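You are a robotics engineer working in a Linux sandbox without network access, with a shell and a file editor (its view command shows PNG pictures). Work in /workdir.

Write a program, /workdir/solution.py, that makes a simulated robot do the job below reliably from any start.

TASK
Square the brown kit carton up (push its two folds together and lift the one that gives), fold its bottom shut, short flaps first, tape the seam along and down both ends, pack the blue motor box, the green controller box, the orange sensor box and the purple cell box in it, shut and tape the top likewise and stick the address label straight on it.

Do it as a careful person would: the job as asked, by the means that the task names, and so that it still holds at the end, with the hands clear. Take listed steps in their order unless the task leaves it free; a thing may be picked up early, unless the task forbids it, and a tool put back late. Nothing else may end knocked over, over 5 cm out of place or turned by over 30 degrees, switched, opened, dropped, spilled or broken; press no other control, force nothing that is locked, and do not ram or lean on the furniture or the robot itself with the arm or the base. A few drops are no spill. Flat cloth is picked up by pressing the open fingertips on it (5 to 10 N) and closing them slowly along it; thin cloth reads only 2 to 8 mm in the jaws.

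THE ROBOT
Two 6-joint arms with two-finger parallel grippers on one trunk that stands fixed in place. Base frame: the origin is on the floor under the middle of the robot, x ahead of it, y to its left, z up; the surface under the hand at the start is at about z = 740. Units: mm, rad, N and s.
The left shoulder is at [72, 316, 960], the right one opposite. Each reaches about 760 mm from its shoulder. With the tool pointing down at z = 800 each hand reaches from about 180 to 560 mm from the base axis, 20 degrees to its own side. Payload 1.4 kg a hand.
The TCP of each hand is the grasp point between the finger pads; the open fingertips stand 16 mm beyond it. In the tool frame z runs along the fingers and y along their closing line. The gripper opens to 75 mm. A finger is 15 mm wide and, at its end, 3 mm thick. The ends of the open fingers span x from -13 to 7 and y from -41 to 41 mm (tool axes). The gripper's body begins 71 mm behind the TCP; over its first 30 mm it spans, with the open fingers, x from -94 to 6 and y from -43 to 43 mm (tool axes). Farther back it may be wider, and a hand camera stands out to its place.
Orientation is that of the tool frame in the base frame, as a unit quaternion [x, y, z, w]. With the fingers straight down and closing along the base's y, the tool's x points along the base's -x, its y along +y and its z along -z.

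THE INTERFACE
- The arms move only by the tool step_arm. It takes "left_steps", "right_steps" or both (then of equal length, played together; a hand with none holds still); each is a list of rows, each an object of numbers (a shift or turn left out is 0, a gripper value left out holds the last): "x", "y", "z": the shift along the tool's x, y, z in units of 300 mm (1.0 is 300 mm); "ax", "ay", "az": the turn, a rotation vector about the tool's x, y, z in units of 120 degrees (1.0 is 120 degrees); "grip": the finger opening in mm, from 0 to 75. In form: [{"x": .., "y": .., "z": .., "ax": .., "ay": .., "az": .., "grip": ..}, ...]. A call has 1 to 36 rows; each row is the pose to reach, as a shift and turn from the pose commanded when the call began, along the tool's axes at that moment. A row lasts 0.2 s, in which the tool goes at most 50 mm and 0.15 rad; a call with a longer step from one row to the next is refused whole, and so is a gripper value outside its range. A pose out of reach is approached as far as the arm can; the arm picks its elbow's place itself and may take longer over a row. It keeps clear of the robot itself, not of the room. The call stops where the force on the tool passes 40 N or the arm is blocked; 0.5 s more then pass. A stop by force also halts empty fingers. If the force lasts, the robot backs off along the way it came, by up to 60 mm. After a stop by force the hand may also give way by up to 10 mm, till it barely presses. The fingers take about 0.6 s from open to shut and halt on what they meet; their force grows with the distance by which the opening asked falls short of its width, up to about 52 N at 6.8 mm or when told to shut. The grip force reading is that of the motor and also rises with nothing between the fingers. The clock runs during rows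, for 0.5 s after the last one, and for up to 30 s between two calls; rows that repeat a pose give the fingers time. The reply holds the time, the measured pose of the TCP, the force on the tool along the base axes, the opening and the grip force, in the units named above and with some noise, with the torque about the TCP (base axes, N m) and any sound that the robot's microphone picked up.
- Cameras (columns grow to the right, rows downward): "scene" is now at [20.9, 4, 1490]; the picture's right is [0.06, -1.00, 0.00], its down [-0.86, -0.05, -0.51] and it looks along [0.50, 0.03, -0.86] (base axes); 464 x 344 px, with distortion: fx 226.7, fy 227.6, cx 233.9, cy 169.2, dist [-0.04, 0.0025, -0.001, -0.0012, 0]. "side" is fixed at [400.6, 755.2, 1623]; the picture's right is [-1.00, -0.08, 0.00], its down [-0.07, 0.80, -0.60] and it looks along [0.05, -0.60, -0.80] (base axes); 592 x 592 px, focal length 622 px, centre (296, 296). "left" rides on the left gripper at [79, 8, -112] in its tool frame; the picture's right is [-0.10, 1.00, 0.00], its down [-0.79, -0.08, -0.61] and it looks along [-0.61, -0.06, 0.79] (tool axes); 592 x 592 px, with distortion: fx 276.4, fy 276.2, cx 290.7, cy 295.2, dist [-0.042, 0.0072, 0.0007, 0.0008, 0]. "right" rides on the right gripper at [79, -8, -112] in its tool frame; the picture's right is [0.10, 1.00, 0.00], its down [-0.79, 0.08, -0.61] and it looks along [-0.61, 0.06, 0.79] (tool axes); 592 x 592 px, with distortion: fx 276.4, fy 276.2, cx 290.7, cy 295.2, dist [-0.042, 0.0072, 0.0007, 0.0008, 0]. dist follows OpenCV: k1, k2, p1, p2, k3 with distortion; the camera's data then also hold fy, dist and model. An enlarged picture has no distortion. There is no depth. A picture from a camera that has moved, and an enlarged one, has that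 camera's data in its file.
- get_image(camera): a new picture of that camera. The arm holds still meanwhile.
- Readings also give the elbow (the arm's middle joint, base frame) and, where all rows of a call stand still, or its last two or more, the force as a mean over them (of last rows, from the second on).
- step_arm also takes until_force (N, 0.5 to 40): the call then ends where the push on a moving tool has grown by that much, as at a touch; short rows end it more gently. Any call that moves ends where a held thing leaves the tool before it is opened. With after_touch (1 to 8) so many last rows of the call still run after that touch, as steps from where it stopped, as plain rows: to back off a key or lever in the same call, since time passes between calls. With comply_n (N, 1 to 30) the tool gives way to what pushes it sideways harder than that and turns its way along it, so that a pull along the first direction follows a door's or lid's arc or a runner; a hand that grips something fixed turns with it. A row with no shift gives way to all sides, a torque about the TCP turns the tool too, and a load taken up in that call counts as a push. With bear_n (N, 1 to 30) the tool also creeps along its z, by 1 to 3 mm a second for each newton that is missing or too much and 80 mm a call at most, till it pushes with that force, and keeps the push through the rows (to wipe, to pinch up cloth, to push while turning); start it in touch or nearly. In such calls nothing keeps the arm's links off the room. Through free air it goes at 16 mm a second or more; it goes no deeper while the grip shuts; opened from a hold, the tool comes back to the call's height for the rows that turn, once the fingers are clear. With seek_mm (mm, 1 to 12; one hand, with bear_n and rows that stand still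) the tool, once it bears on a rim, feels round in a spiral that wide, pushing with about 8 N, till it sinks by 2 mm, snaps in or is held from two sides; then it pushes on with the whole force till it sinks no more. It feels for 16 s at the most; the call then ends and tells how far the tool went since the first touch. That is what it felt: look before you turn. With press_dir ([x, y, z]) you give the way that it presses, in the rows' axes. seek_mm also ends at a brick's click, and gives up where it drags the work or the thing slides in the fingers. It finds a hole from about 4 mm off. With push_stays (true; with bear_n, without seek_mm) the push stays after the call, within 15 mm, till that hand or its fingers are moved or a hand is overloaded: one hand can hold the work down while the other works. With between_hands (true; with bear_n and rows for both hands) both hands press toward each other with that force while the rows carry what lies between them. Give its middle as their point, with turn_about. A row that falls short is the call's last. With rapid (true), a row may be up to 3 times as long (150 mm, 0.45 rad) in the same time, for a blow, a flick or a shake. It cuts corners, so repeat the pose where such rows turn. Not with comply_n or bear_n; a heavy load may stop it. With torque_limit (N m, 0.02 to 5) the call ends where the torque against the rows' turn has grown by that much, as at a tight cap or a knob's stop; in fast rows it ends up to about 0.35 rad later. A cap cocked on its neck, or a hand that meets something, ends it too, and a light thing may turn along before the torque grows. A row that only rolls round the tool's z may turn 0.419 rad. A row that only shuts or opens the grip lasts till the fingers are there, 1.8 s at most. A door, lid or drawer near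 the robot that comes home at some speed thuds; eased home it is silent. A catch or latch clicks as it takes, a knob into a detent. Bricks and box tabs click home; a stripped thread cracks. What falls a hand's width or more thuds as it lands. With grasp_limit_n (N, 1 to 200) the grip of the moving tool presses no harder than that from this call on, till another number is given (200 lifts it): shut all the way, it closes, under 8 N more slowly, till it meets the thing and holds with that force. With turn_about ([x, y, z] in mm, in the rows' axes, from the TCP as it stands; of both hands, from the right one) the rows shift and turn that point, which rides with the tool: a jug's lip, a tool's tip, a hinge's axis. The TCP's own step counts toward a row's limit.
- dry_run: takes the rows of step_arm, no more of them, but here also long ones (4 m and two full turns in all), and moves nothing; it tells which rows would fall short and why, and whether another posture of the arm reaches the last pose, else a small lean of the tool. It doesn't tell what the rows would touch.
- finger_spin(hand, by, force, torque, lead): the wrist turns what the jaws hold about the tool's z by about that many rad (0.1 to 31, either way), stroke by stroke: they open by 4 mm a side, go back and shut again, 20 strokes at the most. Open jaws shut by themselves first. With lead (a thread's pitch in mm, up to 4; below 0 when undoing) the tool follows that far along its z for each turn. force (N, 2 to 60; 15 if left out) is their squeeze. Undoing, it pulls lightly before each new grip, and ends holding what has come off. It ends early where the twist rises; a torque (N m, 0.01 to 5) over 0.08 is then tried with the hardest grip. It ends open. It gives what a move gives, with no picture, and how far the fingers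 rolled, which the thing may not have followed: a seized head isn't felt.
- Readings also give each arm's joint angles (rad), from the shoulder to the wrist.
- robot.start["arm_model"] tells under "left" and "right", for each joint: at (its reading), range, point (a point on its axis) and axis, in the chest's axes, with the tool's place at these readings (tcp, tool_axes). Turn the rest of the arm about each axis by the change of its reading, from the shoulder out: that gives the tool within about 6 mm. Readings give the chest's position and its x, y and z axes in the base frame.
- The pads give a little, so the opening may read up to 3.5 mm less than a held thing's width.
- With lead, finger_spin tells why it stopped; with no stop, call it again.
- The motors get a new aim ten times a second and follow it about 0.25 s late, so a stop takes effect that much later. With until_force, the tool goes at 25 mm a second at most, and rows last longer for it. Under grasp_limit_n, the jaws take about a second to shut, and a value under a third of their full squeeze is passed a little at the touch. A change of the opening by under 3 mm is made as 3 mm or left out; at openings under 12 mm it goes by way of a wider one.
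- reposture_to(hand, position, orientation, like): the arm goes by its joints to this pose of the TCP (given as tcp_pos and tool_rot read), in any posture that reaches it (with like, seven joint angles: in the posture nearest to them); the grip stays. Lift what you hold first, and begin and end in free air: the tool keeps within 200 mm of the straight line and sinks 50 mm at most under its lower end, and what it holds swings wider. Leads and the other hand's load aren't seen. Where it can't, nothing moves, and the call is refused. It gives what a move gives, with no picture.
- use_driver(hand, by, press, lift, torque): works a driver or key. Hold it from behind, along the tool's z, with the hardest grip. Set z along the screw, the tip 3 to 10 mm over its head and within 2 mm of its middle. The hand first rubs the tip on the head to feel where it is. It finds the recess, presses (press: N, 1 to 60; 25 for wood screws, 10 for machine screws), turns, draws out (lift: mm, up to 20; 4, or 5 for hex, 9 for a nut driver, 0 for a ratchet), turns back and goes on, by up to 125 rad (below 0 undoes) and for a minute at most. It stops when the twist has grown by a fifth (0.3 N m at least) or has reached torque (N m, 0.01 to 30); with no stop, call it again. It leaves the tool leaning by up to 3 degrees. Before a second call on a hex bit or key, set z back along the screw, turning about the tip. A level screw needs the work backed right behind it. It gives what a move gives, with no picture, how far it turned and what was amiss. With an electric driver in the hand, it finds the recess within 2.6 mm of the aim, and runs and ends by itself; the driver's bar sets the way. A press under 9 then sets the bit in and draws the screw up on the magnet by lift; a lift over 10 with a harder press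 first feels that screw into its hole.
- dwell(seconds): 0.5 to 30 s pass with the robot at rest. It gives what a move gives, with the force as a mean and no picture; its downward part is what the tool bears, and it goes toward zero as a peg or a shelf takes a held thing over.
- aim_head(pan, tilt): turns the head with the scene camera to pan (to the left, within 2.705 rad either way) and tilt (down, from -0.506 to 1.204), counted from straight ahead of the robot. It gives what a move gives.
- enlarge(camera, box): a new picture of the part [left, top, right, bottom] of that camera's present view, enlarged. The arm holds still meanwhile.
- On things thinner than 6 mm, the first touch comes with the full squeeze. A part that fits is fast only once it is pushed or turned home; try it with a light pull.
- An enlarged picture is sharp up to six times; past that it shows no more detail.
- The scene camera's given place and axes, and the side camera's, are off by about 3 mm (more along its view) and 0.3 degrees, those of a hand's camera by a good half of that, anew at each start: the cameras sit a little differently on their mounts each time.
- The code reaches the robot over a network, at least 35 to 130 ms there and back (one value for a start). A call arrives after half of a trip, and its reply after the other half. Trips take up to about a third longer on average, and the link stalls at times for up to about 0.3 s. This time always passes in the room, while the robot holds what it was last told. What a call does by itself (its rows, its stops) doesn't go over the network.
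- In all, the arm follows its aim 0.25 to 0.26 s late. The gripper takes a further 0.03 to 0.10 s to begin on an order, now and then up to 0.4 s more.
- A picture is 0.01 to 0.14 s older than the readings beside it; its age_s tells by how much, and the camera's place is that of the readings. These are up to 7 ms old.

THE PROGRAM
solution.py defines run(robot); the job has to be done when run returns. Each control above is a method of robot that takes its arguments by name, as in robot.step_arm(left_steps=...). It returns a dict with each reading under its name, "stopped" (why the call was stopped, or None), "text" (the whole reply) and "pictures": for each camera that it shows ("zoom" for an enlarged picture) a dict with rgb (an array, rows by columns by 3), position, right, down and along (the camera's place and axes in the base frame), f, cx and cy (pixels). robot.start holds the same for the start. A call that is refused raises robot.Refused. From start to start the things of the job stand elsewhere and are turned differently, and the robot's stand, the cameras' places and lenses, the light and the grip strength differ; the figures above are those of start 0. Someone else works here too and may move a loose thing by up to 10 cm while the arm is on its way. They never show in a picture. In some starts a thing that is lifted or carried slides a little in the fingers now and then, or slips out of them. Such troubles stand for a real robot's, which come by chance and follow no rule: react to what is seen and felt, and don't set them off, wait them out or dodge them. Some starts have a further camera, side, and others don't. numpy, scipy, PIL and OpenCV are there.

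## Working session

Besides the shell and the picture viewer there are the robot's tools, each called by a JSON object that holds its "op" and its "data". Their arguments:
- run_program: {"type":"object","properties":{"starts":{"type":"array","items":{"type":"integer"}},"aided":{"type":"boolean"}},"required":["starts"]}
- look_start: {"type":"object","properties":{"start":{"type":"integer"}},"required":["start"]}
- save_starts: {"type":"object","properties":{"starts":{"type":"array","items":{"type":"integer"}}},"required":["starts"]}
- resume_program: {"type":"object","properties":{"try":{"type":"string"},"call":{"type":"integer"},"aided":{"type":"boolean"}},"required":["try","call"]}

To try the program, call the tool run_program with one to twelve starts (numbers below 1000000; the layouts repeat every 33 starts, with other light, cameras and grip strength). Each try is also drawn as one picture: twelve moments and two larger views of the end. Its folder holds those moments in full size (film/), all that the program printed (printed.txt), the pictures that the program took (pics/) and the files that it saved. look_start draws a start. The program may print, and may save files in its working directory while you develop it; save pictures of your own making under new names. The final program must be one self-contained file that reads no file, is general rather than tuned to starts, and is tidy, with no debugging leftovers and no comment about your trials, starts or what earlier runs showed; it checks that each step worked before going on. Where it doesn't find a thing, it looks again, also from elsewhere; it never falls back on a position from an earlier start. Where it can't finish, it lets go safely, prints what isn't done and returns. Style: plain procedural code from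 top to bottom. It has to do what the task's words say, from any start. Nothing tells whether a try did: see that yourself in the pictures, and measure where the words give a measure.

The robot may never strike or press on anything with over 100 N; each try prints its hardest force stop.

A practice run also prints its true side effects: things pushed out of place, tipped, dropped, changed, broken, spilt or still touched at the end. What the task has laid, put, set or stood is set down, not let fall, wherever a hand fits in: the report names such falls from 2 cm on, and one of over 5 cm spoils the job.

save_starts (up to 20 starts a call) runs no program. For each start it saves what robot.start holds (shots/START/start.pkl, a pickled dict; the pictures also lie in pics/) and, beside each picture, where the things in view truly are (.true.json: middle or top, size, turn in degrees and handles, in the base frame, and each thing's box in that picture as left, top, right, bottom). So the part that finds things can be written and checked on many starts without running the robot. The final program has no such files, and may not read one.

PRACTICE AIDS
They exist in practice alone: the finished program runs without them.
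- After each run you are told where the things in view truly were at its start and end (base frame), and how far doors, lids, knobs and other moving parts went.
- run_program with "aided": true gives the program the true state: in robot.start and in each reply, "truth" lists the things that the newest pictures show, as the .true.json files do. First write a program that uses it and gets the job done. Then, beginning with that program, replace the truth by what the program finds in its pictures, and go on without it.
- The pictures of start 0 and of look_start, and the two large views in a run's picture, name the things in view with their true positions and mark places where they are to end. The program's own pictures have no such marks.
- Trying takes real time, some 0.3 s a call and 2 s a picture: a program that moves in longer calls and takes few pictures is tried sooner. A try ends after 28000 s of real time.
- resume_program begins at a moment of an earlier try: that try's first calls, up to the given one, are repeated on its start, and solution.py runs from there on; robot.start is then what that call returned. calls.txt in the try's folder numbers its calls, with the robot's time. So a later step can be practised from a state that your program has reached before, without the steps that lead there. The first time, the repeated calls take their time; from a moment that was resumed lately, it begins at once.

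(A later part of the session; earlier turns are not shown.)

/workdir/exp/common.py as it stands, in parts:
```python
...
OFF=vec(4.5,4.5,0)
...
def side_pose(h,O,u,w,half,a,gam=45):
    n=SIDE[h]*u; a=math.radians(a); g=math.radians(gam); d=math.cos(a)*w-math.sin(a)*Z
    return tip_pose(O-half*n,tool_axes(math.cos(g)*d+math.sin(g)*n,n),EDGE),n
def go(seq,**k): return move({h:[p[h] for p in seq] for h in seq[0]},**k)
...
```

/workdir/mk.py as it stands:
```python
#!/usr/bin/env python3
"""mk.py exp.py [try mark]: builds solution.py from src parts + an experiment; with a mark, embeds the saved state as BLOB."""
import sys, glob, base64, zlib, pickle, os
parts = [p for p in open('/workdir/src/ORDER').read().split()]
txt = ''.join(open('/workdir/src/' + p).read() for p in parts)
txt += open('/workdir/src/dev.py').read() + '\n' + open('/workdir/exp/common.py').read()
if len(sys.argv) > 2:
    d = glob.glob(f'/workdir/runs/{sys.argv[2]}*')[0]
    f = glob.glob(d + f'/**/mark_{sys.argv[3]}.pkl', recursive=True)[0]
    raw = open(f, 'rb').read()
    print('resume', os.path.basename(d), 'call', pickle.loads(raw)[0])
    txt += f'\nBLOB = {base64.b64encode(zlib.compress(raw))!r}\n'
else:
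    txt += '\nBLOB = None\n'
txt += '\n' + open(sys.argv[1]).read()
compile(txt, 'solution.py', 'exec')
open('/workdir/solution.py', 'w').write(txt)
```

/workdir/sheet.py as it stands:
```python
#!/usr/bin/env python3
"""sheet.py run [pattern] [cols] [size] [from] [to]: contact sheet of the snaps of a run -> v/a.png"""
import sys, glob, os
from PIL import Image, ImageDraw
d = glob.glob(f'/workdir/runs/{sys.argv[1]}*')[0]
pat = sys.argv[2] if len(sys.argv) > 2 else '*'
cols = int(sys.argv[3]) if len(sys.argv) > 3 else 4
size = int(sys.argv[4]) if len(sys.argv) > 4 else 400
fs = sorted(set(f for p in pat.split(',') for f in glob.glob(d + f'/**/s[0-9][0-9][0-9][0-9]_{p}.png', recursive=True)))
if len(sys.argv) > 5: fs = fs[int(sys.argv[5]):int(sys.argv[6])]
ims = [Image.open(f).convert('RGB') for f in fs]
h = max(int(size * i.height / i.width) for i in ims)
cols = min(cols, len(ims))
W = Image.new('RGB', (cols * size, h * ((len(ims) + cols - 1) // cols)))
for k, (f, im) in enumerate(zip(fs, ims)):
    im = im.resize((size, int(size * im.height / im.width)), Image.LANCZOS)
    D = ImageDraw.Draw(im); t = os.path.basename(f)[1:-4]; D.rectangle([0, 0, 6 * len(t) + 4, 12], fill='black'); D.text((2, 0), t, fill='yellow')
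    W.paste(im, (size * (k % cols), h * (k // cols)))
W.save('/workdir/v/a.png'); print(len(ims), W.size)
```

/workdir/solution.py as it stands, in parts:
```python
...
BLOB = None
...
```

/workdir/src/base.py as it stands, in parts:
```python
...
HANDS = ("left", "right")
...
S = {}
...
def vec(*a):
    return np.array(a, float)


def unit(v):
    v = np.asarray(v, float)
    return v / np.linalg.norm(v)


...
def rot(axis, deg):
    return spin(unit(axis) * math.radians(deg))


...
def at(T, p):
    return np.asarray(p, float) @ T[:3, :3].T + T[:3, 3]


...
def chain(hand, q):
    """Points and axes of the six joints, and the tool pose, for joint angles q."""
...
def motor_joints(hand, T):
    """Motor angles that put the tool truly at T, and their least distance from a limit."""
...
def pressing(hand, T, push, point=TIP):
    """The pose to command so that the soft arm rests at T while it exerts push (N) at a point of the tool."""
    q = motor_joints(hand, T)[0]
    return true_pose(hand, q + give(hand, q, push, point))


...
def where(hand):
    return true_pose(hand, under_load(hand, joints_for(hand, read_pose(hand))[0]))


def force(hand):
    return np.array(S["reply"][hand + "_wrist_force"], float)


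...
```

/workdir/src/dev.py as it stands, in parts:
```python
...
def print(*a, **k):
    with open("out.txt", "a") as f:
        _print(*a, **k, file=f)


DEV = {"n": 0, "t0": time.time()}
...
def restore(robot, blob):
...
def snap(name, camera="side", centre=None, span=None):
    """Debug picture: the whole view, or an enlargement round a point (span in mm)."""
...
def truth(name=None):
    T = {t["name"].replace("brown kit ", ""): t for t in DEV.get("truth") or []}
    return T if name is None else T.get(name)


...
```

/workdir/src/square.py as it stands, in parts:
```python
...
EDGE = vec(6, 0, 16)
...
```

{"op": "run_program", "data": {"starts": [34,46,51,53,65,78], "aided": true}}

```text
start 34: the program ran to its end; ended at 52 s after 39 calls; force stops 0; side effects: none; picture: runs/038_start34/film.png
truly, at the start (base frame, mm): brown kit carton middle [475.0, 76.0, 742.0], turned -90.0 degrees; blue motor box middle [459.0, 272.0, 762.0], turned 161.0 degrees; brown kit carton inside top [430.0, 76.0, 818.0], turned -90.0 degrees; green controller box middle [367.0, 312.0, 759.0], turned 154.0 degrees; orange sensor box middle [499.0, 372.0, 760.0], turned 152.0 degrees; purple cell box middle [407.0, 411.0, 759.0], turned 163.0 degrees; address label middle [529.0, -417.0, 815.0], turned -76.0 degrees; brown kit carton back bottom flap middle [385.0, -74.0, 751.0], turned to 0.0 degrees (shut 90.0, open 0.0); brown kit carton front bottom flap middle [386.0, 76.0, 742.0], turned to 0.0 degrees (shut 90.0, open 0.0); brown kit carton left bottom flap middle [390.0, 111.0, 748.0], turned to 0.0 degrees (shut 90.0, open 0.0); brown kit carton back wall middle [474.0, -74.0, 751.0], turned to 178.0 degrees (shut 90.0, open 0.0);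 order board middle [434.0, 344.0, 744.0], turned 158.0 degrees; brown kit carton left wall middle [475.0, 111.0, 748.0], turned to 2.0 degrees (shut 90.0, open 0.0); brown kit carton back top flap middle [563.0, -74.0, 751.0], turned to 0.0 degrees (shut 90.0, open 0.0); red tape gun middle [480.0, -248.0, 769.0], turned -2.0 degrees; brown kit carton front top flap middle [563.0, 76.0, 742.0], turned to 0.0 degrees (shut 90.0, open 0.0)
truly, at the end (base frame, mm): brown kit carton middle [440.0, 76.0, 742.0], turned -89.0 degrees; blue motor box middle [457.0, 269.0, 762.0], turned 167.0 degrees; brown kit carton inside top [395.0, 75.0, 818.0], turned -89.0 degrees; green controller box middle [367.0, 312.0, 759.0], turned 154.0 degrees; orange sensor box middle [499.0, 372.0, 760.0], turned 152.0 degrees; purple cell box middle [407.0, 411.0, 759.0], turned 163.0 degrees; address label middle [529.0, -417.0, 815.0], turned -76.0 degrees; order board middle [434.0, 344.0, 744.0], turned 158.0 degrees; label feeder middle [554.0, -411.0, 777.0], turned -76.0 degrees; red tape gun middle [482.0, -239.0, 769.0], turned -6.0 degrees; brown kit carton left bottom flap middle [354.0, 110.0, 748.0], turned to 0.0 degrees (shut 90.0, open 0.0); brown kit carton right bottom flap middle [359.0, -110.0, 744.0], turned to -0.0 degrees (shut 90.0, open 0.0); brown kit carton back bottom flap middle [354.0, -75.0, 751.0], turned to 0.0 degrees (shut 90.0, open 0.0); brown kit carton front bottom flap middle [351.0, 75.0, 742.0], turned to 0.0 degrees (shut 90.0, open 0.0); brown kit carton left wall middle [439.0, 111.0, 748.0], turned to 2.0 degrees (shut 90.0, open 0.0); brown kit carton right wall middle [444.0, -109.0, 744.0], turned to 2.0 degrees (shut 90.0, open 0.0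)
truly, parts that move: brown kit carton back bottom flap turns from 90 (shut) to 0 (open) degrees: 0 at the start, 0 to 0 on the way, 0 at the end; brown kit carton front bottom flap turns from 90 (shut) to 0 (open) degrees: 0 at the start, 0 to 0 on the way, 0 at the end; brown kit carton left bottom flap turns from 90 (shut) to 0 (open) degrees: 0 at the start, 0 to 0 on the way, 0 at the end; brown kit carton back wall turns from 90 (shut) to 0 (open) degrees: 178 at the start, 178 to 178 on the way, 178 at the end; brown kit carton left wall turns from 90 (shut) to 0 (open) degrees: 2 at the start, 2 to 2 on the way, 2 at the end; brown kit carton back top flap turns from 90 (shut) to 0 (open) degrees: 0 at the start, 0 to 0 on the way, 0 at the end; brown kit carton front top flap turns from 90 (shut) to 0 (open) degrees: 0 at the start, 0 to 0 on the way, 0 at the end; brown kit carton left top flap turns from 90 (shut) to 0 (open) degrees: 0 at the start, 0 to 0 on the way, 0 at the end

start 46: the program crashed; ended at 73 s after 45 calls; force stops 0; side effects: kit carton back is still touched; picture: runs/038_start46/film.png
truly, at the start (base frame, mm): brown kit carton middle [379.0, -16.0, 742.0], turned -90.0 degrees; blue motor box middle [437.0, 346.0, 762.0], turned -109.0 degrees; brown kit carton inside top [335.0, -16.0, 818.0], turned -90.0 degrees; green controller box middle [396.0, 254.0, 759.0], turned -116.0 degrees; orange sensor box middle [336.0, 386.0, 760.0], turned -118.0 degrees; purple cell box middle [297.0, 294.0, 759.0], turned -107.0 degrees; address label middle [429.0, -500.0, 815.0], turned -90.0 degrees; brown kit carton front bottom flap middle [290.0, -16.0, 742.0], turned to 0.0 degrees (shut 90.0, open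 0.0); brown kit carton left bottom flap middle [294.0, 19.0, 748.0], turned to 0.0 degrees (shut 90.0, open 0.0); brown kit carton left wall middle [379.0, 19.0, 748.0], turned to 2.0 degrees (shut 90.0, open 0.0); order board middle [364.0, 321.0, 744.0], turned -112.0 degrees; brown kit carton back bottom flap middle [290.0, -166.0, 751.0], turned to 0.0 degrees (shut 90.0, open 0.0); brown kit carton back wall middle [379.0, -166.0, 751.0], turned to 178.0 degrees (shut 90.0, open 0.0); brown kit carton left top flap middle [464.0, 19.0, 748.0], turned to 0.0 degrees (shut 90.0, open 0.0); brown kit carton front top flap middle [468.0, -16.0, 742.0], turned to 0.0 degrees (shut 90.0, open 0.0); brown kit carton back top flap middle [468.0, -166.0, 751.0], turned to 0.0 degrees (shut 90.0, open 0.0)
truly, at the end (base frame, mm): brown kit carton middle [440.0, 49.0, 742.0], turned -88.0 degrees; blue motor box middle [437.0, 346.0, 762.0], turned -109.0 degrees; brown kit carton inside top [396.0, 48.0, 818.0], turned -88.0 degrees; green controller box middle [396.0, 254.0, 759.0], turned -116.0 degrees; orange sensor box middle [336.0, 386.0, 760.0], turned -118.0 degrees; purple cell box middle [297.0, 294.0, 759.0], turned -107.0 degrees; address label middle [429.0, -500.0, 815.0], turned -90.0 degrees; brown kit carton right wall middle [443.0, -61.0, 819.0], turned to 91.2 degrees (shut 90.0, open 0.0); brown kit carton back wall middle [440.0, 53.0, 895.0], turned to 88.8 degrees (shut 90.0, open 0.0); brown kit carton right bottom flap middle [359.0, -63.0, 819.0], turned to 0.0 degrees (shut 90.0, open 0.0); brown kit carton right top flap middle [528.0, -58.0, 819.0], turned to -0.0 degrees (shut 90.0, open 0.0); brown kit carton back bottom flap middle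 [351.0, 50.0, 895.0], turned to 0.0 degrees (shut 90.0, open 0.0); brown kit carton back top flap middle [529.0, 56.0, 895.0], turned to 0.0 degrees (shut 90.0, open 0.0); order board middle [364.0, 321.0, 744.0], turned -112.0 degrees; brown kit carton left wall middle [437.0, 163.0, 819.0], turned to 91.2 degrees (shut 90.0, open 0.0); brown kit carton left bottom flap middle [352.0, 161.0, 819.0], turned to -0.0 degrees (shut 90.0, open 0.0)
truly, parts that move: brown kit carton front bottom flap turns from 90 (shut) to 0 (open) degrees: 0 at the start, 0 to 0.2 on the way, 0.2 at the end; brown kit carton left bottom flap turns from 90 (shut) to 0 (open) degrees: 0 at the start, 0 to 0 on the way, -0 at the end; brown kit carton left wall turns from 90 (shut) to 0 (open) degrees: 2 at the start, 2 to 135 on the way, 91.2 at the end; brown kit carton back bottom flap turns from 90 (shut) to 0 (open) degrees: 0 at the start, 0 to 0 on the way, 0 at the end; brown kit carton back wall turns from 90 (shut) to 0 (open) degrees: 178 at the start, 45 to 178 on the way, 88.8 at the end; brown kit carton left top flap turns from 90 (shut) to 0 (open) degrees: 0 at the start, 0 to 1.2 on the way, 1.2 at the end; brown kit carton front top flap turns from 90 (shut) to 0 (open) degrees: 0 at the start, 0 to 0 on the way, 0 at the end; brown kit carton back top flap turns from 90 (shut) to 0 (open) degrees: 0 at the start, 0 to 0 on the way, 0 at the end
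Traceback (most recent call last):
  File "solution.py", line 1109, in run
    lift_fold(T,8); hands_up()
                    ~~~~~~~~^^
  File "solution.py", line 786, in hands_up
    move({h: [where(h), shifted(where(h), height * Z + 0.3 * height * SIDE[h] * Y)] for h in HANDS}, speed=150)
    ~~~~^^^^^^^^^^^^^^^^^^^^^^^^^^^^^^^^^^^^^^^^^^^^^^^^^^^^^^^^^^^^^^^^^^^^^^^^^^^^^^^^^^^^^^^^^^^^^^^^^^^^^^^
  File "solution.py", line 872, in move
    out = _move(*a, **k)
  File "solution.py", line 270, in move
    raise Trouble(f"the {h} hand can't reach {aim[h][:3, 3].round()} with joints {np.degrees(q).round()}")
<run_path>.Trouble: the left hand can't reach [439. 344. 955.] with joints [-18.  43.  58.  91.  58. -25.]

start 51: the program ran to its end; ended at 105 s after 62 calls; force stops 1, the hardest at 40 N; side effects: none; picture: runs/038_start51/film.png
truly, at the start (base frame, mm): brown kit carton middle [487.0, -46.0, 742.0], turned -69.0 degrees; blue motor box middle [427.0, 300.0, 762.0], turned 34.0 degrees; brown kit carton inside top [445.0, -62.0, 818.0], turned -69.0 degrees; green controller box middle [515.0, 349.0, 759.0], turned 27.0 degrees; orange sensor box middle [483.0, 208.0, 760.0], turned 25.0 degrees; purple cell box middle [570.0, 257.0, 759.0], turned 36.0 degrees; address label middle [522.0, -543.0, 815.0], turned -102.0 degrees; brown kit carton left bottom flap middle [395.0, -43.0, 748.0], turned to 0.0 degrees (shut 90.0, open 0.0); brown kit carton front bottom flap middle [403.0, -78.0, 742.0], turned to 0.0 degrees (shut 90.0, open 0.0); brown kit carton back bottom flap middle [456.0, -218.0, 751.0], turned to 0.0 degrees (shut 90.0, open 0.0); brown kit carton left wall middle [474.0, -13.0, 748.0], turned to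 2.0 degrees (shut 90.0, open 0.0); brown kit carton back wall middle [539.0, -187.0, 751.0], turned to 178.0 degrees (shut 90.0, open 0.0); brown kit carton left top flap middle [554.0, 16.0, 748.0], turned to 0.0 degrees (shut 90.0, open 0.0); brown kit carton front top flap middle [570.0, -15.0, 742.0], turned to 0.0 degrees (shut 90.0, open 0.0); brown kit carton back top flap middle [623.0, -155.0, 751.0], turned to 0.0 degrees (shut 90.0, open 0.0); order board middle [500.0, 276.0, 744.0], turned 31.0 degrees
truly, at the end (base frame, mm): brown kit carton middle [429.0, 15.0, 742.0], turned -83.0 degrees; blue motor box middle [432.0, 297.0, 762.0], turned 32.0 degrees; brown kit carton inside top [385.0, 10.0, 818.0], turned -83.0 degrees; green controller box middle [515.0, 349.0, 759.0], turned 27.0 degrees; orange sensor box middle [483.0, 208.0, 760.0], turned 25.0 degrees; purple cell box middle [570.0, 257.0, 759.0], turned 36.0 degrees; address label middle [522.0, -543.0, 815.0], turned -102.0 degrees; red tape gun middle [510.0, -392.0, 769.0], turned -1.0 degrees; brown kit carton left bottom flap middle [332.0, 106.0, 818.0], turned to 0.0 degrees (shut 90.0, open 0.0); brown kit carton right bottom flap middle [360.0, -116.0, 818.0], turned to -0.0 degrees (shut 90.0, open 0.0); label feeder middle [548.0, -548.0, 777.0], turned -102.0 degrees; order board middle [500.0, 276.0, 744.0], turned 31.0 degrees; brown kit carton left wall middle [417.0, 116.0, 818.0], turned to 82.1 degrees (shut 90.0, open 0.0); brown kit carton right wall middle [444.0, -106.0, 818.0], turned to 82.1 degrees (shut 90.0, open 0.0); brown kit carton left top flap middle [501.0, 126.0, 818.0], turned to 1.3 degrees (shut 90.0, open 0.0); brown kit carton back bottom flap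 middle [343.0, -16.0, 894.0], turned to 0.1 degrees (shut 90.0, open 0.0)
truly, parts that move: brown kit carton left bottom flap turns from 90 (shut) to 0 (open) degrees: 0 at the start, 0 to 0 on the way, 0 at the end; brown kit carton front bottom flap turns from 90 (shut) to 0 (open) degrees: 0 at the start, 0 to 0 on the way, 0 at the end; brown kit carton back bottom flap turns from 90 (shut) to 0 (open) degrees: 0 at the start, 0 to 0.1 on the way, 0.1 at the end; brown kit carton left wall turns from 90 (shut) to 0 (open) degrees: 2 at the start, 2 to 135 on the way, 82.1 at the end; brown kit carton back wall turns from 90 (shut) to 0 (open) degrees: 178 at the start, 45 to 178 on the way, 97.9 at the end; brown kit carton left top flap turns from 90 (shut) to 0 (open) degrees: 0 at the start, 0 to 2.4 on the way, 1.3 at the end; brown kit carton front top flap turns from 90 (shut) to 0 (open) degrees: 0 at the start, 0 to 0.4 on the way, 0.4 at the end; brown kit carton back top flap turns from 90 (shut) to 0 (open) degrees: 0 at the start, 0 to 0 on the way, 0 at the end

start 53: the program crashed; ended at 48 s after 36 calls; force stops 0; side effects: camp gun is still touched; picture: runs/038_start53/film.png
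truly, at the start (base frame, mm): brown kit carton middle [313.0, -15.0, 742.0], turned -66.0 degrees; blue motor box middle [287.0, 326.0, 762.0], turned 9.0 degrees; brown kit carton inside top [272.0, -33.0, 818.0], turned -66.0 degrees; green controller box middle [387.0, 333.0, 759.0], turned 2.0 degrees; orange sensor box middle [298.0, 218.0, 760.0], turned 0.0 degrees; purple cell box middle [398.0, 226.0, 759.0], turned 11.0 degrees; address label middle [466.0, -490.0, 815.0], turned -93.0 degrees; brown kit carton left bottom flap middle [221.0, -18.0, 748.0], turned to 0.0 degrees (shut 90.0, open 0.0); brown kit carton left wall middle [298.0, 17.0, 748.0], turned to 2.0 degrees (shut 90.0, open 0.0); brown kit carton front bottom flap middle [232.0, -51.0, 742.0], turned to 0.0 degrees (shut 90.0, open 0.0); brown kit carton left top flap middle [376.0, 52.0, 748.0], turned to 0.0 degrees (shut 90.0, open 0.0); brown kit carton front top flap middle [394.0, 22.0, 742.0], turned to 0.0 degrees (shut 90.0, open 0.0); brown kit carton back bottom flap middle [293.0, -188.0, 751.0], turned to 0.0 degrees (shut 90.0, open 0.0); brown kit carton back wall middle [374.0, -151.0, 751.0], turned to 178.0 degrees (shut 90.0, open 0.0); brown kit carton right wall middle [389.0, -183.0, 744.0], turned to 2.0 degrees (shut 90.0, open 0.0); brown kit carton back top flap middle [455.0, -115.0, 751.0], turned to 0.0 degrees (shut 90.0, open 0.0)
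truly, at the end (base frame, mm): brown kit carton middle [313.0, -15.0, 742.0], turned -66.0 degrees; blue motor box middle [287.0, 326.0, 762.0], turned 9.0 degrees; brown kit carton inside top [272.0, -33.0, 818.0], turned -66.0 degrees; green controller box middle [387.0, 333.0, 759.0], turned 2.0 degrees; orange sensor box middle [298.0, 218.0, 760.0], turned 0.0 degrees; purple cell box middle [398.0, 226.0, 759.0], turned 11.0 degrees; address label middle [466.0, -490.0, 815.0], turned -93.0 degrees; red tape gun middle [361.0, -342.0, 771.0], turned 0.0 degrees; brown kit carton right wall middle [389.0, -183.0, 744.0], turned to 2.0 degrees (shut 90.0, open 0.0); brown kit carton left wall middle [298.0, 17.0, 748.0], turned to 2.0 degrees (shut 90.0, open 0.0); brown kit carton back wall middle [374.0, -151.0, 751.0], turned to 178.0 degrees (shut 90.0, open 0.0); brown kit carton right top flap middle [466.0, -148.0, 744.0], turned to -0.0 degrees (shut 90.0, open 0.0); brown kit carton left bottom flap middle [221.0, -18.0, 748.0], turned to 0.0 degrees (shut 90.0, open 0.0); brown kit carton left top flap middle [376.0, 52.0, 748.0], turned to 0.0 degrees (shut 90.0, open 0.0); brown kit carton back bottom flap middle [293.0, -188.0, 751.0], turned to 0.0 degrees (shut 90.0, open 0.0); brown kit carton back top flap middle [455.0, -115.0, 751.0], turned to 0.0 degrees (shut 90.0, open 0.0)
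truly, parts that move: brown kit carton left bottom flap turns from 90 (shut) to 0 (open) degrees: 0 at the start, 0 to 0 on the way, 0 at the end; brown kit carton left wall turns from 90 (shut) to 0 (open) degrees: 2 at the start, 2 to 2 on the way, 2 at the end; brown kit carton front bottom flap turns from 90 (shut) to 0 (open) degrees: 0 at the start, 0 to 0 on the way, 0 at the end; brown kit carton left top flap turns from 90 (shut) to 0 (open) degrees: 0 at the start, 0 to 0 on the way, 0 at the end; brown kit carton front top flap turns from 90 (shut) to 0 (open) degrees: 0 at the start, 0 to 0 on the way, 0 at the end; brown kit carton back bottom flap turns from 90 (shut) to 0 (open) degrees: 0 at the start, 0 to 0 on the way, 0 at the end; brown kit carton back wall turns from 90 (shut) to 0 (open) degrees: 178 at the start, 178 to 178 on the way, 178 at the end; brown kit carton right wall turns from 90 (shut) to 0 (open) degrees: 2 at the start, 2 to 2 on the way, 2 at the end
Traceback (most recent call last):
  File "solution.py", line 1109, in run
    lift_fold(T,8); hands_up()
    ~~~~~~~~~^^^^^
  File "solution.py", line 769, in lift_fold
    if together([both(*step) for step in steps], speed=90):
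       ~~~~~~~~^^^^^^^^^^^^^^^^^^^^^^^^^^^^^^^^^^^^^^^^^^^
  File "solution.py", line 719, in together
    return move({h: [step[h] for step in steps] for h in steps[0]}, **options)
  File "solution.py", line 872, in move
    out = _move(*a, **k)
  File "solution.py", line 270, in move
    raise Trouble(f"the {h} hand can't reach {aim[h][:3, 3].round()} with joints {np.degrees(q).round()}")
<run_path>.Trouble: the right hand can't reach [ 384. -196.  822.] with joints [  0.  64.  64.  90.  45. -28.]

start 65: the program ran to its end; ended at 57 s after 40 calls; force stops 0; side effects: none; picture: runs/038_start65/film.png
truly, at the start (base frame, mm): brown kit carton middle [369.0, 97.0, 742.0], turned -94.0 degrees; blue motor box middle [259.0, 347.0, 762.0], turned 85.0 degrees; brown kit carton inside top [325.0, 100.0, 819.0], turned -94.0 degrees; green controller box middle [277.0, 445.0, 759.0], turned 78.0 degrees; orange sensor box middle [366.0, 331.0, 760.0], turned 76.0 degrees; purple cell box middle [383.0, 430.0, 759.0], turned 87.0 degrees; address label middle [364.0, -448.0, 815.0], turned -97.0 degrees; brown kit carton back bottom flap middle [270.0, -47.0, 751.0], turned to 0.0 degrees (shut 90.0, open 0.0); order board middle [324.0, 388.0, 744.0], turned 82.0 degrees; brown kit carton back wall middle [359.0, -53.0, 751.0], turned to 178.0 degrees (shut 90.0, open 0.0); brown kit carton front bottom flap middle [281.0, 103.0, 742.0], turned to -0.0 degrees (shut 90.0, open 0.0); brown kit carton left bottom flap middle [287.0, 138.0, 748.0], turned to 0.0 degrees (shut 90.0, open 0.0); brown kit carton left wall middle [372.0, 132.0, 748.0], turned to 2.0 degrees (shut 90.0, open 0.0); brown kit carton back top flap middle [448.0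, -59.0, 751.0], turned to 0.0 degrees (shut 90.0, open 0.0); brown kit carton front top flap middle [458.0, 91.0, 742.0], turned to -0.0 degrees (shut 90.0, open 0.0); red tape gun middle [362.0, -226.0, 769.0], turned -7.0 degrees
truly, at the end (base frame, mm): blue motor box middle [259.0, 347.0, 762.0], turned 85.0 degrees; brown kit carton inside top [399.0, 136.0, 819.0], turned -92.0 degrees; green controller box middle [277.0, 445.0, 759.0], turned 78.0 degrees; orange sensor box middle [366.0, 331.0, 760.0], turned 76.0 degrees; purple cell box middle [383.0, 430.0, 759.0], turned 87.0 degrees; address label middle [364.0, -448.0, 815.0], turned -97.0 degrees; label feeder middle [390.0, -451.0, 777.0], turned -97.0 degrees; order board middle [324.0, 388.0, 744.0], turned 82.0 degrees; red tape gun middle [363.0, -226.0, 769.0], turned -4.0 degrees; brown kit carton left bottom flap middle [360.0, 173.0, 748.0], turned to 0.0 degrees (shut 90.0, open 0.0); brown kit carton front bottom flap middle [355.0, 138.0, 742.0], turned to 0.1 degrees (shut 90.0, open 0.0); brown kit carton left wall middle [445.0, 170.0, 748.0], turned to 2.0 degrees (shut 90.0, open 0.0)
truly, parts that move: brown kit carton back bottom flap turns from 90 (shut) to 0 (open) degrees: 0 at the start, 0 to 0 on the way, 0 at the end; brown kit carton back wall turns from 90 (shut) to 0 (open) degrees: 178 at the start, 178 to 178 on the way, 178 at the end; brown kit carton front bottom flap turns from 90 (shut) to 0 (open) degrees: -0 at the start, -0 to 0.1 on the way, 0.1 at the end; brown kit carton left bottom flap turns from 90 (shut) to 0 (open) degrees: 0 at the start, 0 to 0 on the way, 0 at the end; brown kit carton left wall turns from 90 (shut) to 0 (open) degrees: 2 at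 the start, 2 to 2 on the way, 2 at the end; brown kit carton back top flap turns from 90 (shut) to 0 (open) degrees: 0 at the start, 0 to 0 on the way, 0 at the end; brown kit carton front top flap turns from 90 (shut) to 0 (open) degrees: -0 at the start, -0 to -0 on the way, -0 at the end; brown kit carton left top flap turns from 90 (shut) to 0 (open) degrees: 0 at the start, 0 to 0 on the way, 0 at the end

start 78: the program ran to its end; ended at 59 s after 42 calls; force stops 0; side effects: none; picture: runs/038_start78/film.png
truly, at the start (base frame, mm): brown kit carton middle [479.0, 34.0, 742.0], turned -90.0 degrees; blue motor box middle [431.0, 501.0, 762.0], turned -42.0 degrees; brown kit carton inside top [435.0, 34.0, 818.0], turned -90.0 degrees; green controller box middle [499.0, 429.0, 759.0], turned -49.0 degrees; orange sensor box middle [354.0, 425.0, 760.0], turned -51.0 degrees; purple cell box middle [424.0, 353.0, 759.0], turned -40.0 degrees; address label middle [529.0, -450.0, 815.0], turned -90.0 degrees; order board middle [425.0, 425.0, 744.0], turned -45.0 degrees; red tape gun middle [476.0, -295.0, 769.0], turned 0.0 degrees; brown kit carton left bottom flap middle [394.0, 69.0, 748.0], turned to 0.0 degrees (shut 90.0, open 0.0); label feeder middle [555.0, -450.0, 777.0], turned -90.0 degrees; brown kit carton left wall middle [479.0, 69.0, 748.0], turned to 2.0 degrees (shut 90.0, open 0.0); brown kit carton right bottom flap middle [394.0, -151.0, 744.0], turned to -0.0 degrees (shut 90.0, open 0.0); brown kit carton front bottom flap middle [390.0, 34.0, 742.0], turned to 0.0 degrees (shut 90.0, open 0.0); brown kit carton back bottom flap middle [390.0, -116.0, 751.0], turned to 0.0 degrees (shut 90.0, open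 0.0); brown kit carton right wall middle [479.0, -151.0, 744.0], turned to 2.0 degrees (shut 90.0, open 0.0)
truly, at the end (base frame, mm): brown kit carton middle [435.0, 116.0, 742.0], turned -89.0 degrees; blue motor box middle [431.0, 501.0, 762.0], turned -42.0 degrees; brown kit carton inside top [390.0, 116.0, 818.0], turned -89.0 degrees; green controller box middle [499.0, 429.0, 759.0], turned -49.0 degrees; orange sensor box middle [354.0, 425.0, 760.0], turned -51.0 degrees; purple cell box middle [424.0, 353.0, 759.0], turned -40.0 degrees; address label middle [529.0, -450.0, 815.0], turned -90.0 degrees; order board middle [425.0, 425.0, 744.0], turned -45.0 degrees; brown kit carton left bottom flap middle [349.0, 162.0, 784.0], turned to 0.1 degrees (shut 90.0, open 0.0); red tape gun middle [476.0, -296.0, 769.0], turned 0.0 degrees; label feeder middle [555.0, -450.0, 777.0], turned -90.0 degrees; brown kit carton left wall middle [434.0, 163.0, 784.0], turned to 30.7 degrees (shut 90.0, open 0.0); brown kit carton front bottom flap middle [346.0, 115.0, 742.0], turned to 0.8 degrees (shut 90.0, open 0.0); brown kit carton left top flap middle [519.0, 164.0, 784.0], turned to 0.1 degrees (shut 90.0, open 0.0); brown kit carton right bottom flap middle [352.0, -60.0, 780.0], turned to -0.0 degrees (shut 90.0, open 0.0)
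truly, parts that move: brown kit carton left bottom flap turns from 90 (shut) to 0 (open) degrees: 0 at the start, 0 to 0.1 on the way, 0.1 at the end; brown kit carton left wall turns from 90 (shut) to 0 (open) degrees: 2 at the start, 2 to 93.9 on the way, 30.7 at the end; brown kit carton right bottom flap turns from 90 (shut) to 0 (open) degrees: -0 at the start, -0 to -0 on the way, -0 at the end; brown kit carton front bottom flap turns from 90 (shut) to 0 (open) degrees: 0 at the start, 0 to 0.9 on the way, 0.8 at the end; brown kit carton back bottom flap turns from 90 (shut) to 0 (open) degrees: 0 at the start, 0 to 0 on the way, 0 at the end; brown kit carton right wall turns from 90 (shut) to 0 (open) degrees: 2 at the start, 2 to 93.9 on the way, 93.9 at the end; brown kit carton left top flap turns from 90 (shut) to 0 (open) degrees: 0 at the start, 0 to 0.1 on the way, 0.1 at the end; brown kit carton front top flap turns from 90 (shut) to 0 (open) degrees: 0 at the start, 0 to 1.1 on the way, 1.1 at the end
```

```bash
cd /workdir; for d in runs/038*; do echo "## $d"; grep -vE "^\[[0-9]+\] (arc|turned|touch|lifted|squeezed) l" $d/out.txt | cut -c1-170; tail -3 $d/printed.txt; done
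```

```text
## runs/038_start34
flat [477.   74.4 -90.2]
[21]  carton ([475.0, 76.0, 742.0], -90.0, 0) bw=178.0 lw=2.0 rw=2.0
gap 209.1850359288961 -184.0 [440.   12.6] [440.   99.6 -90. ]
== mark cal call 23 t 27.0
flat [446.6  93.2 -89.6]
[30]  carton ([444.0, 95.0, 742.0], -89.0, 0) lw=2.0
== mark slid call 30 t 37.8
[35] touch r tip [ 457.  -142.1  767.1] off [10.   6.3 29. ] roff [ 3.5 -2.  -0.1] F [-2.4 -1.1  7. ] w 0.0 m 0.83 
fold [235.4   8.6  27.1] stop [-109.2    8.6   20.1]
[36] arc(4.5, 32) l tip [450.1 175.3 750.3] off [30.   1.2 44.8] roff [-4.2 -3.9  3.1] F [ 0.3  6.6 15.3] w 0.0 m 0.74 
[36] arc(4.5, 32) r tip [423.5 -27.1 835.6] off [ 0.  -2.8 -5. ] roff [-0.8 -0.1 -0.4] F [ 3.4 -0.4 -1.3] w 0.0 m 0.48 
[39] SEEN lying [444.7  -0.3 -88.9   1.2] share 0.90 TRUE lying [441.5   1.4 -88.8   2. ] rms 0.5 err [ 3.2 -1.7 -0.1 -0.9]
[39]  carton ([440.0, 76.0, 742.0], -89.0, 0) lw=2.0 rw=2.0
== mark up call 39 t 51.6
## runs/038_start46
flat [386.  -14.7 -90.2]
[22]  carton ([379.0, -16.0, 742.0], -90.0, 0) bw=178.0 lw=2.0
gap 188.9479222346505 -281.0 [440. -20.] [440.  41. -90.]
== mark cal call 25 t 32.0
flat [443.2  41.5 -89.2]
[32]  carton ([436.0, 41.0, 742.0], -89.0, 0) bw=178.0
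== mark slid call 32 t 42.0
[37] touch r tip [ 449.6 -208.2  750.2] off [ 5.3 -8.4  4.5] roff [-1.4 -1.2 -0.5] F [-2.5 -1.8  3.1] w 0.0 m 0.73 
fold [249.7   2.9  10.2] stop [-120.2    1.4    2.9]
[38] arc(4.5, 32) l tip [445.7 172.1 744.9] off [29.6 38.5 49.7] roff [ 1.6 -1.8  4.7] F [-4.  20.6 27. ] w 0.0 m 0.83 
[38] arc(4.5, 32) r tip [ 444.3 -197.3  758.2] off [  31.  -107.5  -60.4] roff [-24.   -8.4  -2.7] F [  4.3 -28.4  -1.2] w 0.0 m 0.44 
[39] arc(25, 11) l tip [445.2 172.6 744.2] off [18.5  7.  44. ] roff [-3.3 -1.5  2.4] F [-1.4  9.  17.2] w 0.0 m 0.82 
[39] arc(25, 11) r tip [ 448.  -189.1  805.4] off [  8.8 -36.3 -14.3] roff [-6.3 -1.9 -1.5] F [ 0.  -9.6 -1.5] w 0.0 m 0.70 
[40] arc(92, 5) l tip [445.1 172.6 743.9] off [16.  -2.4 42.1] roff [-4.7 -1.3  1.7] F [-1.2  5.1 14.9] w 0.0 m 0.82 
[40] arc(92, 5) r tip [445.6 -49.1 895.5] off [ 2.1 -7.6  6. ] roff [-0.4 -1.2 -0.5] F [-1.6 -2.6  1.4] w 0.0 m 0.53 
[43] over r tip [433.8  40.2 853.4] off [ 8.4 15.6 57.2] roff [ 8.  -1.3 -0. ] F [-5.6 -6.2 13. ] w 0.0 m 0.45 
  File "solution.py", line 270, in move
    raise Trouble(f"the {h} hand can't reach {aim[h][:3, 3].round()} with joints {np.degrees(q).round()}")
<run_path>.Trouble: the left hand can't reach [439. 344. 955.] with joints [-18.  43.  58.  91.  58. -25.]
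## runs/038_start51
flat [490.6 -46.4 -69.5]
[20]  carton ([487.0, -46.0, 742.0], -69.0, 0) bw=178.0 lw=2.0
gap 134.49362593527277 -329.0 [440. -20.] [440.  -10.3 -90. ]
== mark cal call 22 t 26.9
flat [448.7 -17.8 -82.8]
[29]  carton ([446.0, -18.0, 742.0], -83.0, 0) bw=178.0
== mark slid call 29 t 38.5
[34] touch r tip [ 484.3 -266.9  747.7] off [  8.4 -12.    5.2] roff [-1.3 -2.4 -0.2] F [ 2.6 -4.   2.5] w 0.0 m 0.35 
fold [251.6   4.    7.7] stop [-117.6    1.1    3.2]
[35] arc(4.5, 32) l tip [433.5 105.7 743.8] off [25.9 20.  49.4] roff [-2.6 -1.4  3.1] F [-2.5 20.7 26.2] w 0.0 m 0.99 
[35] arc(4.5, 32) r tip [ 479.8 -257.4  759.2] off [  44.1 -127.9  -59.8] roff [-23.2 -17.2   2.8] F [  8.3 -31.7   0. ] w 0.0 m 0.22 
[36] arc(25, 11) l tip [434.1 107.4 743.4] off [23.6 -5.1 45.1] roff [-5.6 -2.7  1.1] F [-2.   6.4 17.3] w 0.0 m 1.02 
[36] arc(25, 11) r tip [ 478.6 -246.2  799.9] off [ 12.1 -42.1 -17.5] roff [-6.9 -3.9  0.2] F [  5.8 -10.9  -0.2] w 0.0 m 0.28 
[37] arc(92, 5) l tip [434.5 107.2 743.5] off [ 23.6 -13.1  43.8] roff [-6.5 -3.3  0.5] F [-0.8  5.1 16.3] w 0.0 m 1.02 
[37] arc(92, 5) r tip [ 464.5 -105.2  895.2] off [ 5.3 -5.8  7.9] roff [ 0.2 -1.1 -0.7] F [ 7.3 -2.2  3.5] w 0.0 m 0.36 
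[40] over r tip [442.1 -22.8 853.9] off [ 4.5  2.7 51.5] roff [ 6.5  0.7 -1.6] F [ 1.3 -7.  14.1] w 0.0 m 0.42 
[45] SEEN lying [452.1  -6.6 -82.   91. ] share 0.83 TRUE lying [449.5  -5.8 -82.4  91.1] rms 0.6 err [ 2.6 -0.8  0.4 -0.1]
[45]  carton ([450.0, -7.0, 742.0], -82.0, 0) lw=91.1 rw=91.1
== mark up call 45 t 74.5
[49] SEEN lying [452.3  -6.6 -82.   91.1] share 0.82 TRUE lying [449.5  -5.8 -82.4  91.1] rms 0.6 err [ 2.9 -0.7  0.5 -0. ]
[49]  carton ([450.0, -7.0, 742.0], -82.0, 0) lw=91.1 rw=91.1
== mark lying call 49 t 83.4
dips {'left': 28, 'right': 16} [np.float64(0.18), np.float64(0.32)]
[53] squeezed r tip [ 477.7 -119.4  850.4] off [ 25.7 -21.5   0.1] roff [-1.3 -0.6 -7.5] F [ 2.3 -5.5 -1.6] w 54.9 m 0.35 
[54] lifted r tip [457.4 -99.7 935.4] off [ 4.4 -2.2 -3.3] roff [-0.   0.6 -0.8] F [-0.5 -0.6  0.9] w 54.9 m 0.37 
[55] turned r tip [455.3 -99.2 936.5] off [-1.   1.1 -1. ] roff [0.6 0.7 0.3] F [-1.1  0.6 -2. ] w 54.9 m 0.44 
[56]  carton ([429.0, 15.0, 742.0], -83.0, 0) bw=97.9 ltf=1.3 lw=82.1 rw=82.1
LOST
[59] SEEN lying [465.9  -1.8   3.5  21.7] share 0.38 TRUE lying [430.3   5.2 -82.9  82.2] rms 0.4 err [ 35.6  -7.   86.4 -60.4]
[62] SEEN lying [423.9  -3.2 -83.7  88.5] share 0.56 TRUE lying [430.3   5.2 -82.9  82.2] rms 0.4 err [-6.4 -8.4 -0.7  6.3]
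[62]  carton ([429.0, 15.0, 742.0], -83.0, 0) ltf=1.3 lw=82.1 rw=82.1
== mark stand call 62 t 104.4
## runs/038_start53
flat [313.5 -16.7 -65.6]
[21]  carton ([313.0, -15.0, 742.0], -66.0, 0) bw=178.0 rw=2.0
gap 158.12235465956596 -281.0 [440. -20.] [440.   25.6 -90. ]
== mark cal call 24 t 30.9
flat [313.7 -16.7 -65.7]
[31]  carton ([313.0, -15.0, 742.0], -66.0, 0) bw=178.0 rw=2.0
== mark slid call 31 t 41.1
[36] touch r tip [ 426.6 -252.7  770.1] off [0. 0. 0.] roff [0. 0. 0.] F [2.2 1.  4.5] w 0.0 m 0.21 
fold [261.6   5.6  30.1] stop [-121.6    1.9   32.8]
  File "solution.py", line 270, in move
    raise Trouble(f"the {h} hand can't reach {aim[h][:3, 3].round()} with joints {np.degrees(q).round()}")
<run_path>.Trouble: the right hand can't reach [ 384. -196.  822.] with joints [  0.  64.  64.  90.  45. -28.]
## runs/038_start65
flat [369.8  94.5 -94.1]
[21]  carton ([369.0, 97.0, 742.0], -94.0, 0) bw=178.0 lw=2.0 rw=2.0
gap 274.3600175250361 -162.0 [440.  50.] [440. 130. -90.]
== mark cal call 24 t 30.7
flat [443.6 130.2 -91.7]
[31]  carton ([443.0, 133.0, 742.0], -92.0, 0) lw=2.0
== mark slid call 31 t 41.9
[36] touch r tip [ 445.1 -113.5  753.8] off [ 8.6 -2.3 14. ] roff [ 0.8 -1.1 -1.1] F [-1.2 -3.1  6.5] w 0.0 m 0.85 
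fold [243.6   8.5  13.8] stop [-117.6    2.     3.4]
[37] arc(4.5, 32) l tip [449.4 245.2 744.2] off [32.6 32.6 54. ] roff [ 1.  -4.1  4.5] F [ 1.7 16.7 23.2] w 0.0 m 0.66 
[37] arc(4.5, 32) r tip [417.4   2.7 829.6] off [ 0.4 -1.8 -3.2] roff [-0.5  0.3 -0.5] F [ 1.3  0.8 -1. ] w 0.0 m 0.52 
[40] SEEN lying [442.   57.4 -92.1   1.3] share 0.95 TRUE lying [441.3  60.  268.    2. ] rms 0.2 err [   0.7   -2.7 -360.1   -0.7]
[40]  carton None lw=2.0
== mark up call 40 t 56.4
## runs/038_start78
flat [481.3  37.5 -90.1]
[21]  carton ([479.0, 34.0, 742.0], -90.0, 0) bw=178.0 lw=2.0 rw=2.0
gap 280.0431098567577 -231.0 [440.   24.5] [440.  111.5 -90. ]
== mark cal call 24 t 30.1
flat [440.8 105.6 -88.6]
[31]  carton ([439.0, 103.0, 742.0], -88.0, 0) lw=2.0
== mark slid call 31 t 40.8
[36] touch r tip [ 449.9 -147.9  748.3] off [  4.2 -12.8   1.1] roff [-1.5 -0.8 -0.6] F [ 1.1 -3.   2.8] w 0.0 m 0.62 
fold [253.6   2.7   8.3] stop [-117.4    1.7    2. ]
[37] arc(4.5, 32) l tip [440.7 227.4 741.5] off [37.6 36.2 42.2] roff [ 2.  -5.3  4.1] F [-0.6 17.1 22.3] w 0.0 m 0.90 
[37] arc(4.5, 32) r tip [ 446.7 -143.5  750.4] off [  34.  -118.4  -72.6] roff [-25.1  -5.6  -6.9] F [  0.7 -28.3   0.3] w 0.0 m 0.46 
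[38] arc(25, 11) l tip [439.6 229.7 741.8] off [21.7  6.  38.6] roff [-3.  -3.   2.6] F [-0.7  8.3 16.5] w 0.0 m 0.89 
[38] arc(25, 11) r tip [ 448.6 -133.4  800.1] off [  7.9 -43.  -19.3] roff [-6.7 -0.9 -2.2] F [ 3.1 -9.3 -0.7] w 0.0 m 0.57 
[39] arc(92, 5) l tip [439.1 230.  741.4] off [17.5 -3.4 36.7] roff [-4.1 -2.2  2.1] F [-0.4  4.  14.1] w 0.0 m 0.89 
[39] arc(92, 5) r tip [443.8  18.  896.2] off [ 1.6 -2.8  8.9] roff [ 0.6 -0.3 -0.3] F [-5.7 -4.   2.7] w 0.0 m 0.30 
[42] SEEN lying [437.8  54.5 -89.6  29.9] share 0.92 TRUE lying [435.6  52.  -89.2  30.9] rms 0.6 err [ 2.2  2.5 -0.3 -1. ]
[42]  carton ([435.0, 116.0, 742.0], -89.0, 0) lw=30.7
== mark up call 42 t 59.0
```

```bash
cd /workdir; cat > exp/q4.py <<'E'
def run(robot):
    restore(robot,BLOB); S['flaps']={}
    O=vec(453,58,740+78)+OFF; u=-Y; w=X; half=113.5
    def P(up,f,out=0,lift=0,t=0,gam=52):
        r={}
        for h in HANDS:
            T,n=side_pose(h,O+up*Z+vec(-t/3,-t/4,0)+rot(Y,t)@(30*Z),u,w,half+out,20+t,gam+(f-8)*0.65); r[h]=pressing(h,T,f*n+lift*Z,EDGE)
        return r
    for h,T in P(85,16,0,1.2,14).items(): S['aim'][h]=T; S['sent'][h]=chain(h,motor_joints(h,T)[0])[2]
    DEV['n']=100
    for t in np.arange(15.5,32,1.5):
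        go([P(85,16,0,1.2,t)],speed=80,turn=0.5); snap(f't{t}',centre=at(where('right'),EDGE)+20*Y,span=230)
        c=truth('carton'); b=truth('carton back wall'); r=truth('carton right wall')
        up=unit(vec(*b['centre'])-vec(*(c or r)['centre']))*(1,0,1); up=unit(up); fw=np.cross(Y,up)
        print(t,'tilt',b['tilt'],'ang',b['now'],[((at(where(h),[6,s*31.5,16])-OFF-vec(*b['centre']))@np.column_stack([fw,Y,up])).round(0).tolist() for h in HANDS for s in (-1,1)],force('left'),force('right'))
        if b['centre'][2]<900: return
E
./mk.py exp/q4.py 035 up
```

```text
resume 035_start45 call 95
```

{"op": "resume_program", "data": {"try": "037_start45", "call": 100, "aided": true}}

```text
start 45: the program crashed; ended at 120 s after 2 calls; force stops 0; side effects: kit carton right is still touched; kit carton back is still touched; picture: runs/039_start45/film.png
truly, at the start (base frame, mm): brown kit carton middle [479.0, 34.0, 742.0], turned -90.0 degrees; blue motor box middle [431.0, 501.0, 762.0], turned -42.0 degrees; brown kit carton inside top [435.0, 34.0, 818.0], turned -90.0 degrees; green controller box middle [499.0, 429.0, 759.0], turned -49.0 degrees; orange sensor box middle [354.0, 425.0, 760.0], turned -51.0 degrees; purple cell box middle [424.0, 353.0, 759.0], turned -40.0 degrees; address label middle [529.0, -450.0, 815.0], turned -90.0 degrees; red tape gun middle [476.0, -295.0, 769.0], turned 0.0 degrees; label feeder middle [555.0, -450.0, 777.0], turned -90.0 degrees; brown kit carton right bottom flap middle [394.0, -151.0, 744.0], turned to -0.0 degrees (shut 90.0, open 0.0); order board middle [425.0, 425.0, 744.0], turned -45.0 degrees; brown kit carton back bottom flap middle [390.0, -116.0, 751.0], turned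 to 0.0 degrees (shut 90.0, open 0.0); brown kit carton right wall middle [479.0, -151.0, 744.0], turned to 2.0 degrees (shut 90.0, open 0.0); brown kit carton back wall middle [479.0, -116.0, 751.0], turned to 178.0 degrees (shut 90.0, open 0.0); brown kit carton back top flap middle [568.0, -116.0, 751.0], turned to 0.0 degrees (shut 90.0, open 0.0)
truly, at the end (base frame, mm): brown kit carton middle [427.0, 63.0, 792.0], turned -84.0 degrees; blue motor box middle [431.0, 501.0, 762.0], turned -42.0 degrees; green controller box middle [499.0, 429.0, 759.0], turned -49.0 degrees; orange sensor box middle [354.0, 425.0, 760.0], turned -51.0 degrees; purple cell box middle [424.0, 353.0, 759.0], turned -40.0 degrees; address label middle [529.0, -450.0, 815.0], turned -90.0 degrees; brown kit carton right wall middle [452.0, -46.0, 899.0], turned to 69.9 degrees (shut 90.0, open 0.0); brown kit carton right bottom flap middle [368.0, -50.0, 914.0], turned to -0.0 degrees (shut 90.0, open 0.0); brown kit carton left wall middle [430.0, 167.0, 836.0], turned to 69.9 degrees (shut 90.0, open 0.0); brown kit carton right top flap middle [535.0, -42.0, 883.0], turned to 1.0 degrees (shut 90.0, open 0.0); brown kit carton back wall middle [455.0, 58.0, 943.0], turned to 110.1 degrees (shut 90.0, open 0.0); brown kit carton left top flap middle [514.0, 170.0, 820.0], turned to 1.0 degrees (shut 90.0, open 0.0); brown kit carton left bottom flap middle [347.0, 163.0, 852.0], turned to -0.0 degrees (shut 90.0, open 0.0); brown kit carton back bottom flap middle [368.0, 54.0, 959.0], turned to 0.0 degrees (shut 90.0, open 0.0); brown kit carton back top flap middle [542.0, 62.0, 927.0], turned to 0.0 degrees (shut 90.0, open 0.0); brown kit carton front top flap middle [514.0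, 68.0, 778.0], turned to 2.7 degrees (shut 90.0, open 0.0)
truly, parts that move: brown kit carton right bottom flap turns from 90 (shut) to 0 (open) degrees: -0 at the start, -0 to -0 on the way, -0 at the end; brown kit carton back bottom flap turns from 90 (shut) to 0 (open) degrees: 0 at the start, 0 to 0 on the way, 0 at the end; brown kit carton right wall turns from 90 (shut) to 0 (open) degrees: 2 at the start, 2 to 91.3 on the way, 69.9 at the end; brown kit carton back wall turns from 90 (shut) to 0 (open) degrees: 178 at the start, 88.7 to 178 on the way, 110.1 at the end; brown kit carton back top flap turns from 90 (shut) to 0 (open) degrees: 0 at the start, 0 to 0 on the way, 0 at the end; brown kit carton left wall turns from 90 (shut) to 0 (open) degrees: 89.7 at the start, 69.9 to 91.3 on the way, 69.9 at the end; brown kit carton left top flap turns from 90 (shut) to 0 (open) degrees: 1.2 at the start, 1 to 1.2 on the way, 1 at the end; brown kit carton left bottom flap turns from 90 (shut) to 0 (open) degrees: 0 at the start, 0 to 0 on the way, -0 at the end
Traceback (most recent call last):
  File "solution.py", line 1112, in run
    print(t,'tilt',b['tilt'],'ang',b['now'],[((at(where(h),[6,s*31.5,16])-OFF-vec(*b['centre']))@np.column_stack([fw,Y,up])).round(0).tolist() for h in HANDS for s in (-1,1)],force('left'),force('right'))
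                   ~^^^^^^^^
KeyError: 'tilt'
```

```bash
cd /workdir; cat runs/039*/out.txt | cut -c1-220; ./sheet.py 039 '*' 4 450
```

```text
1 (450, 450)cat: 'runs/039*/out.txt': No such file or directory
```

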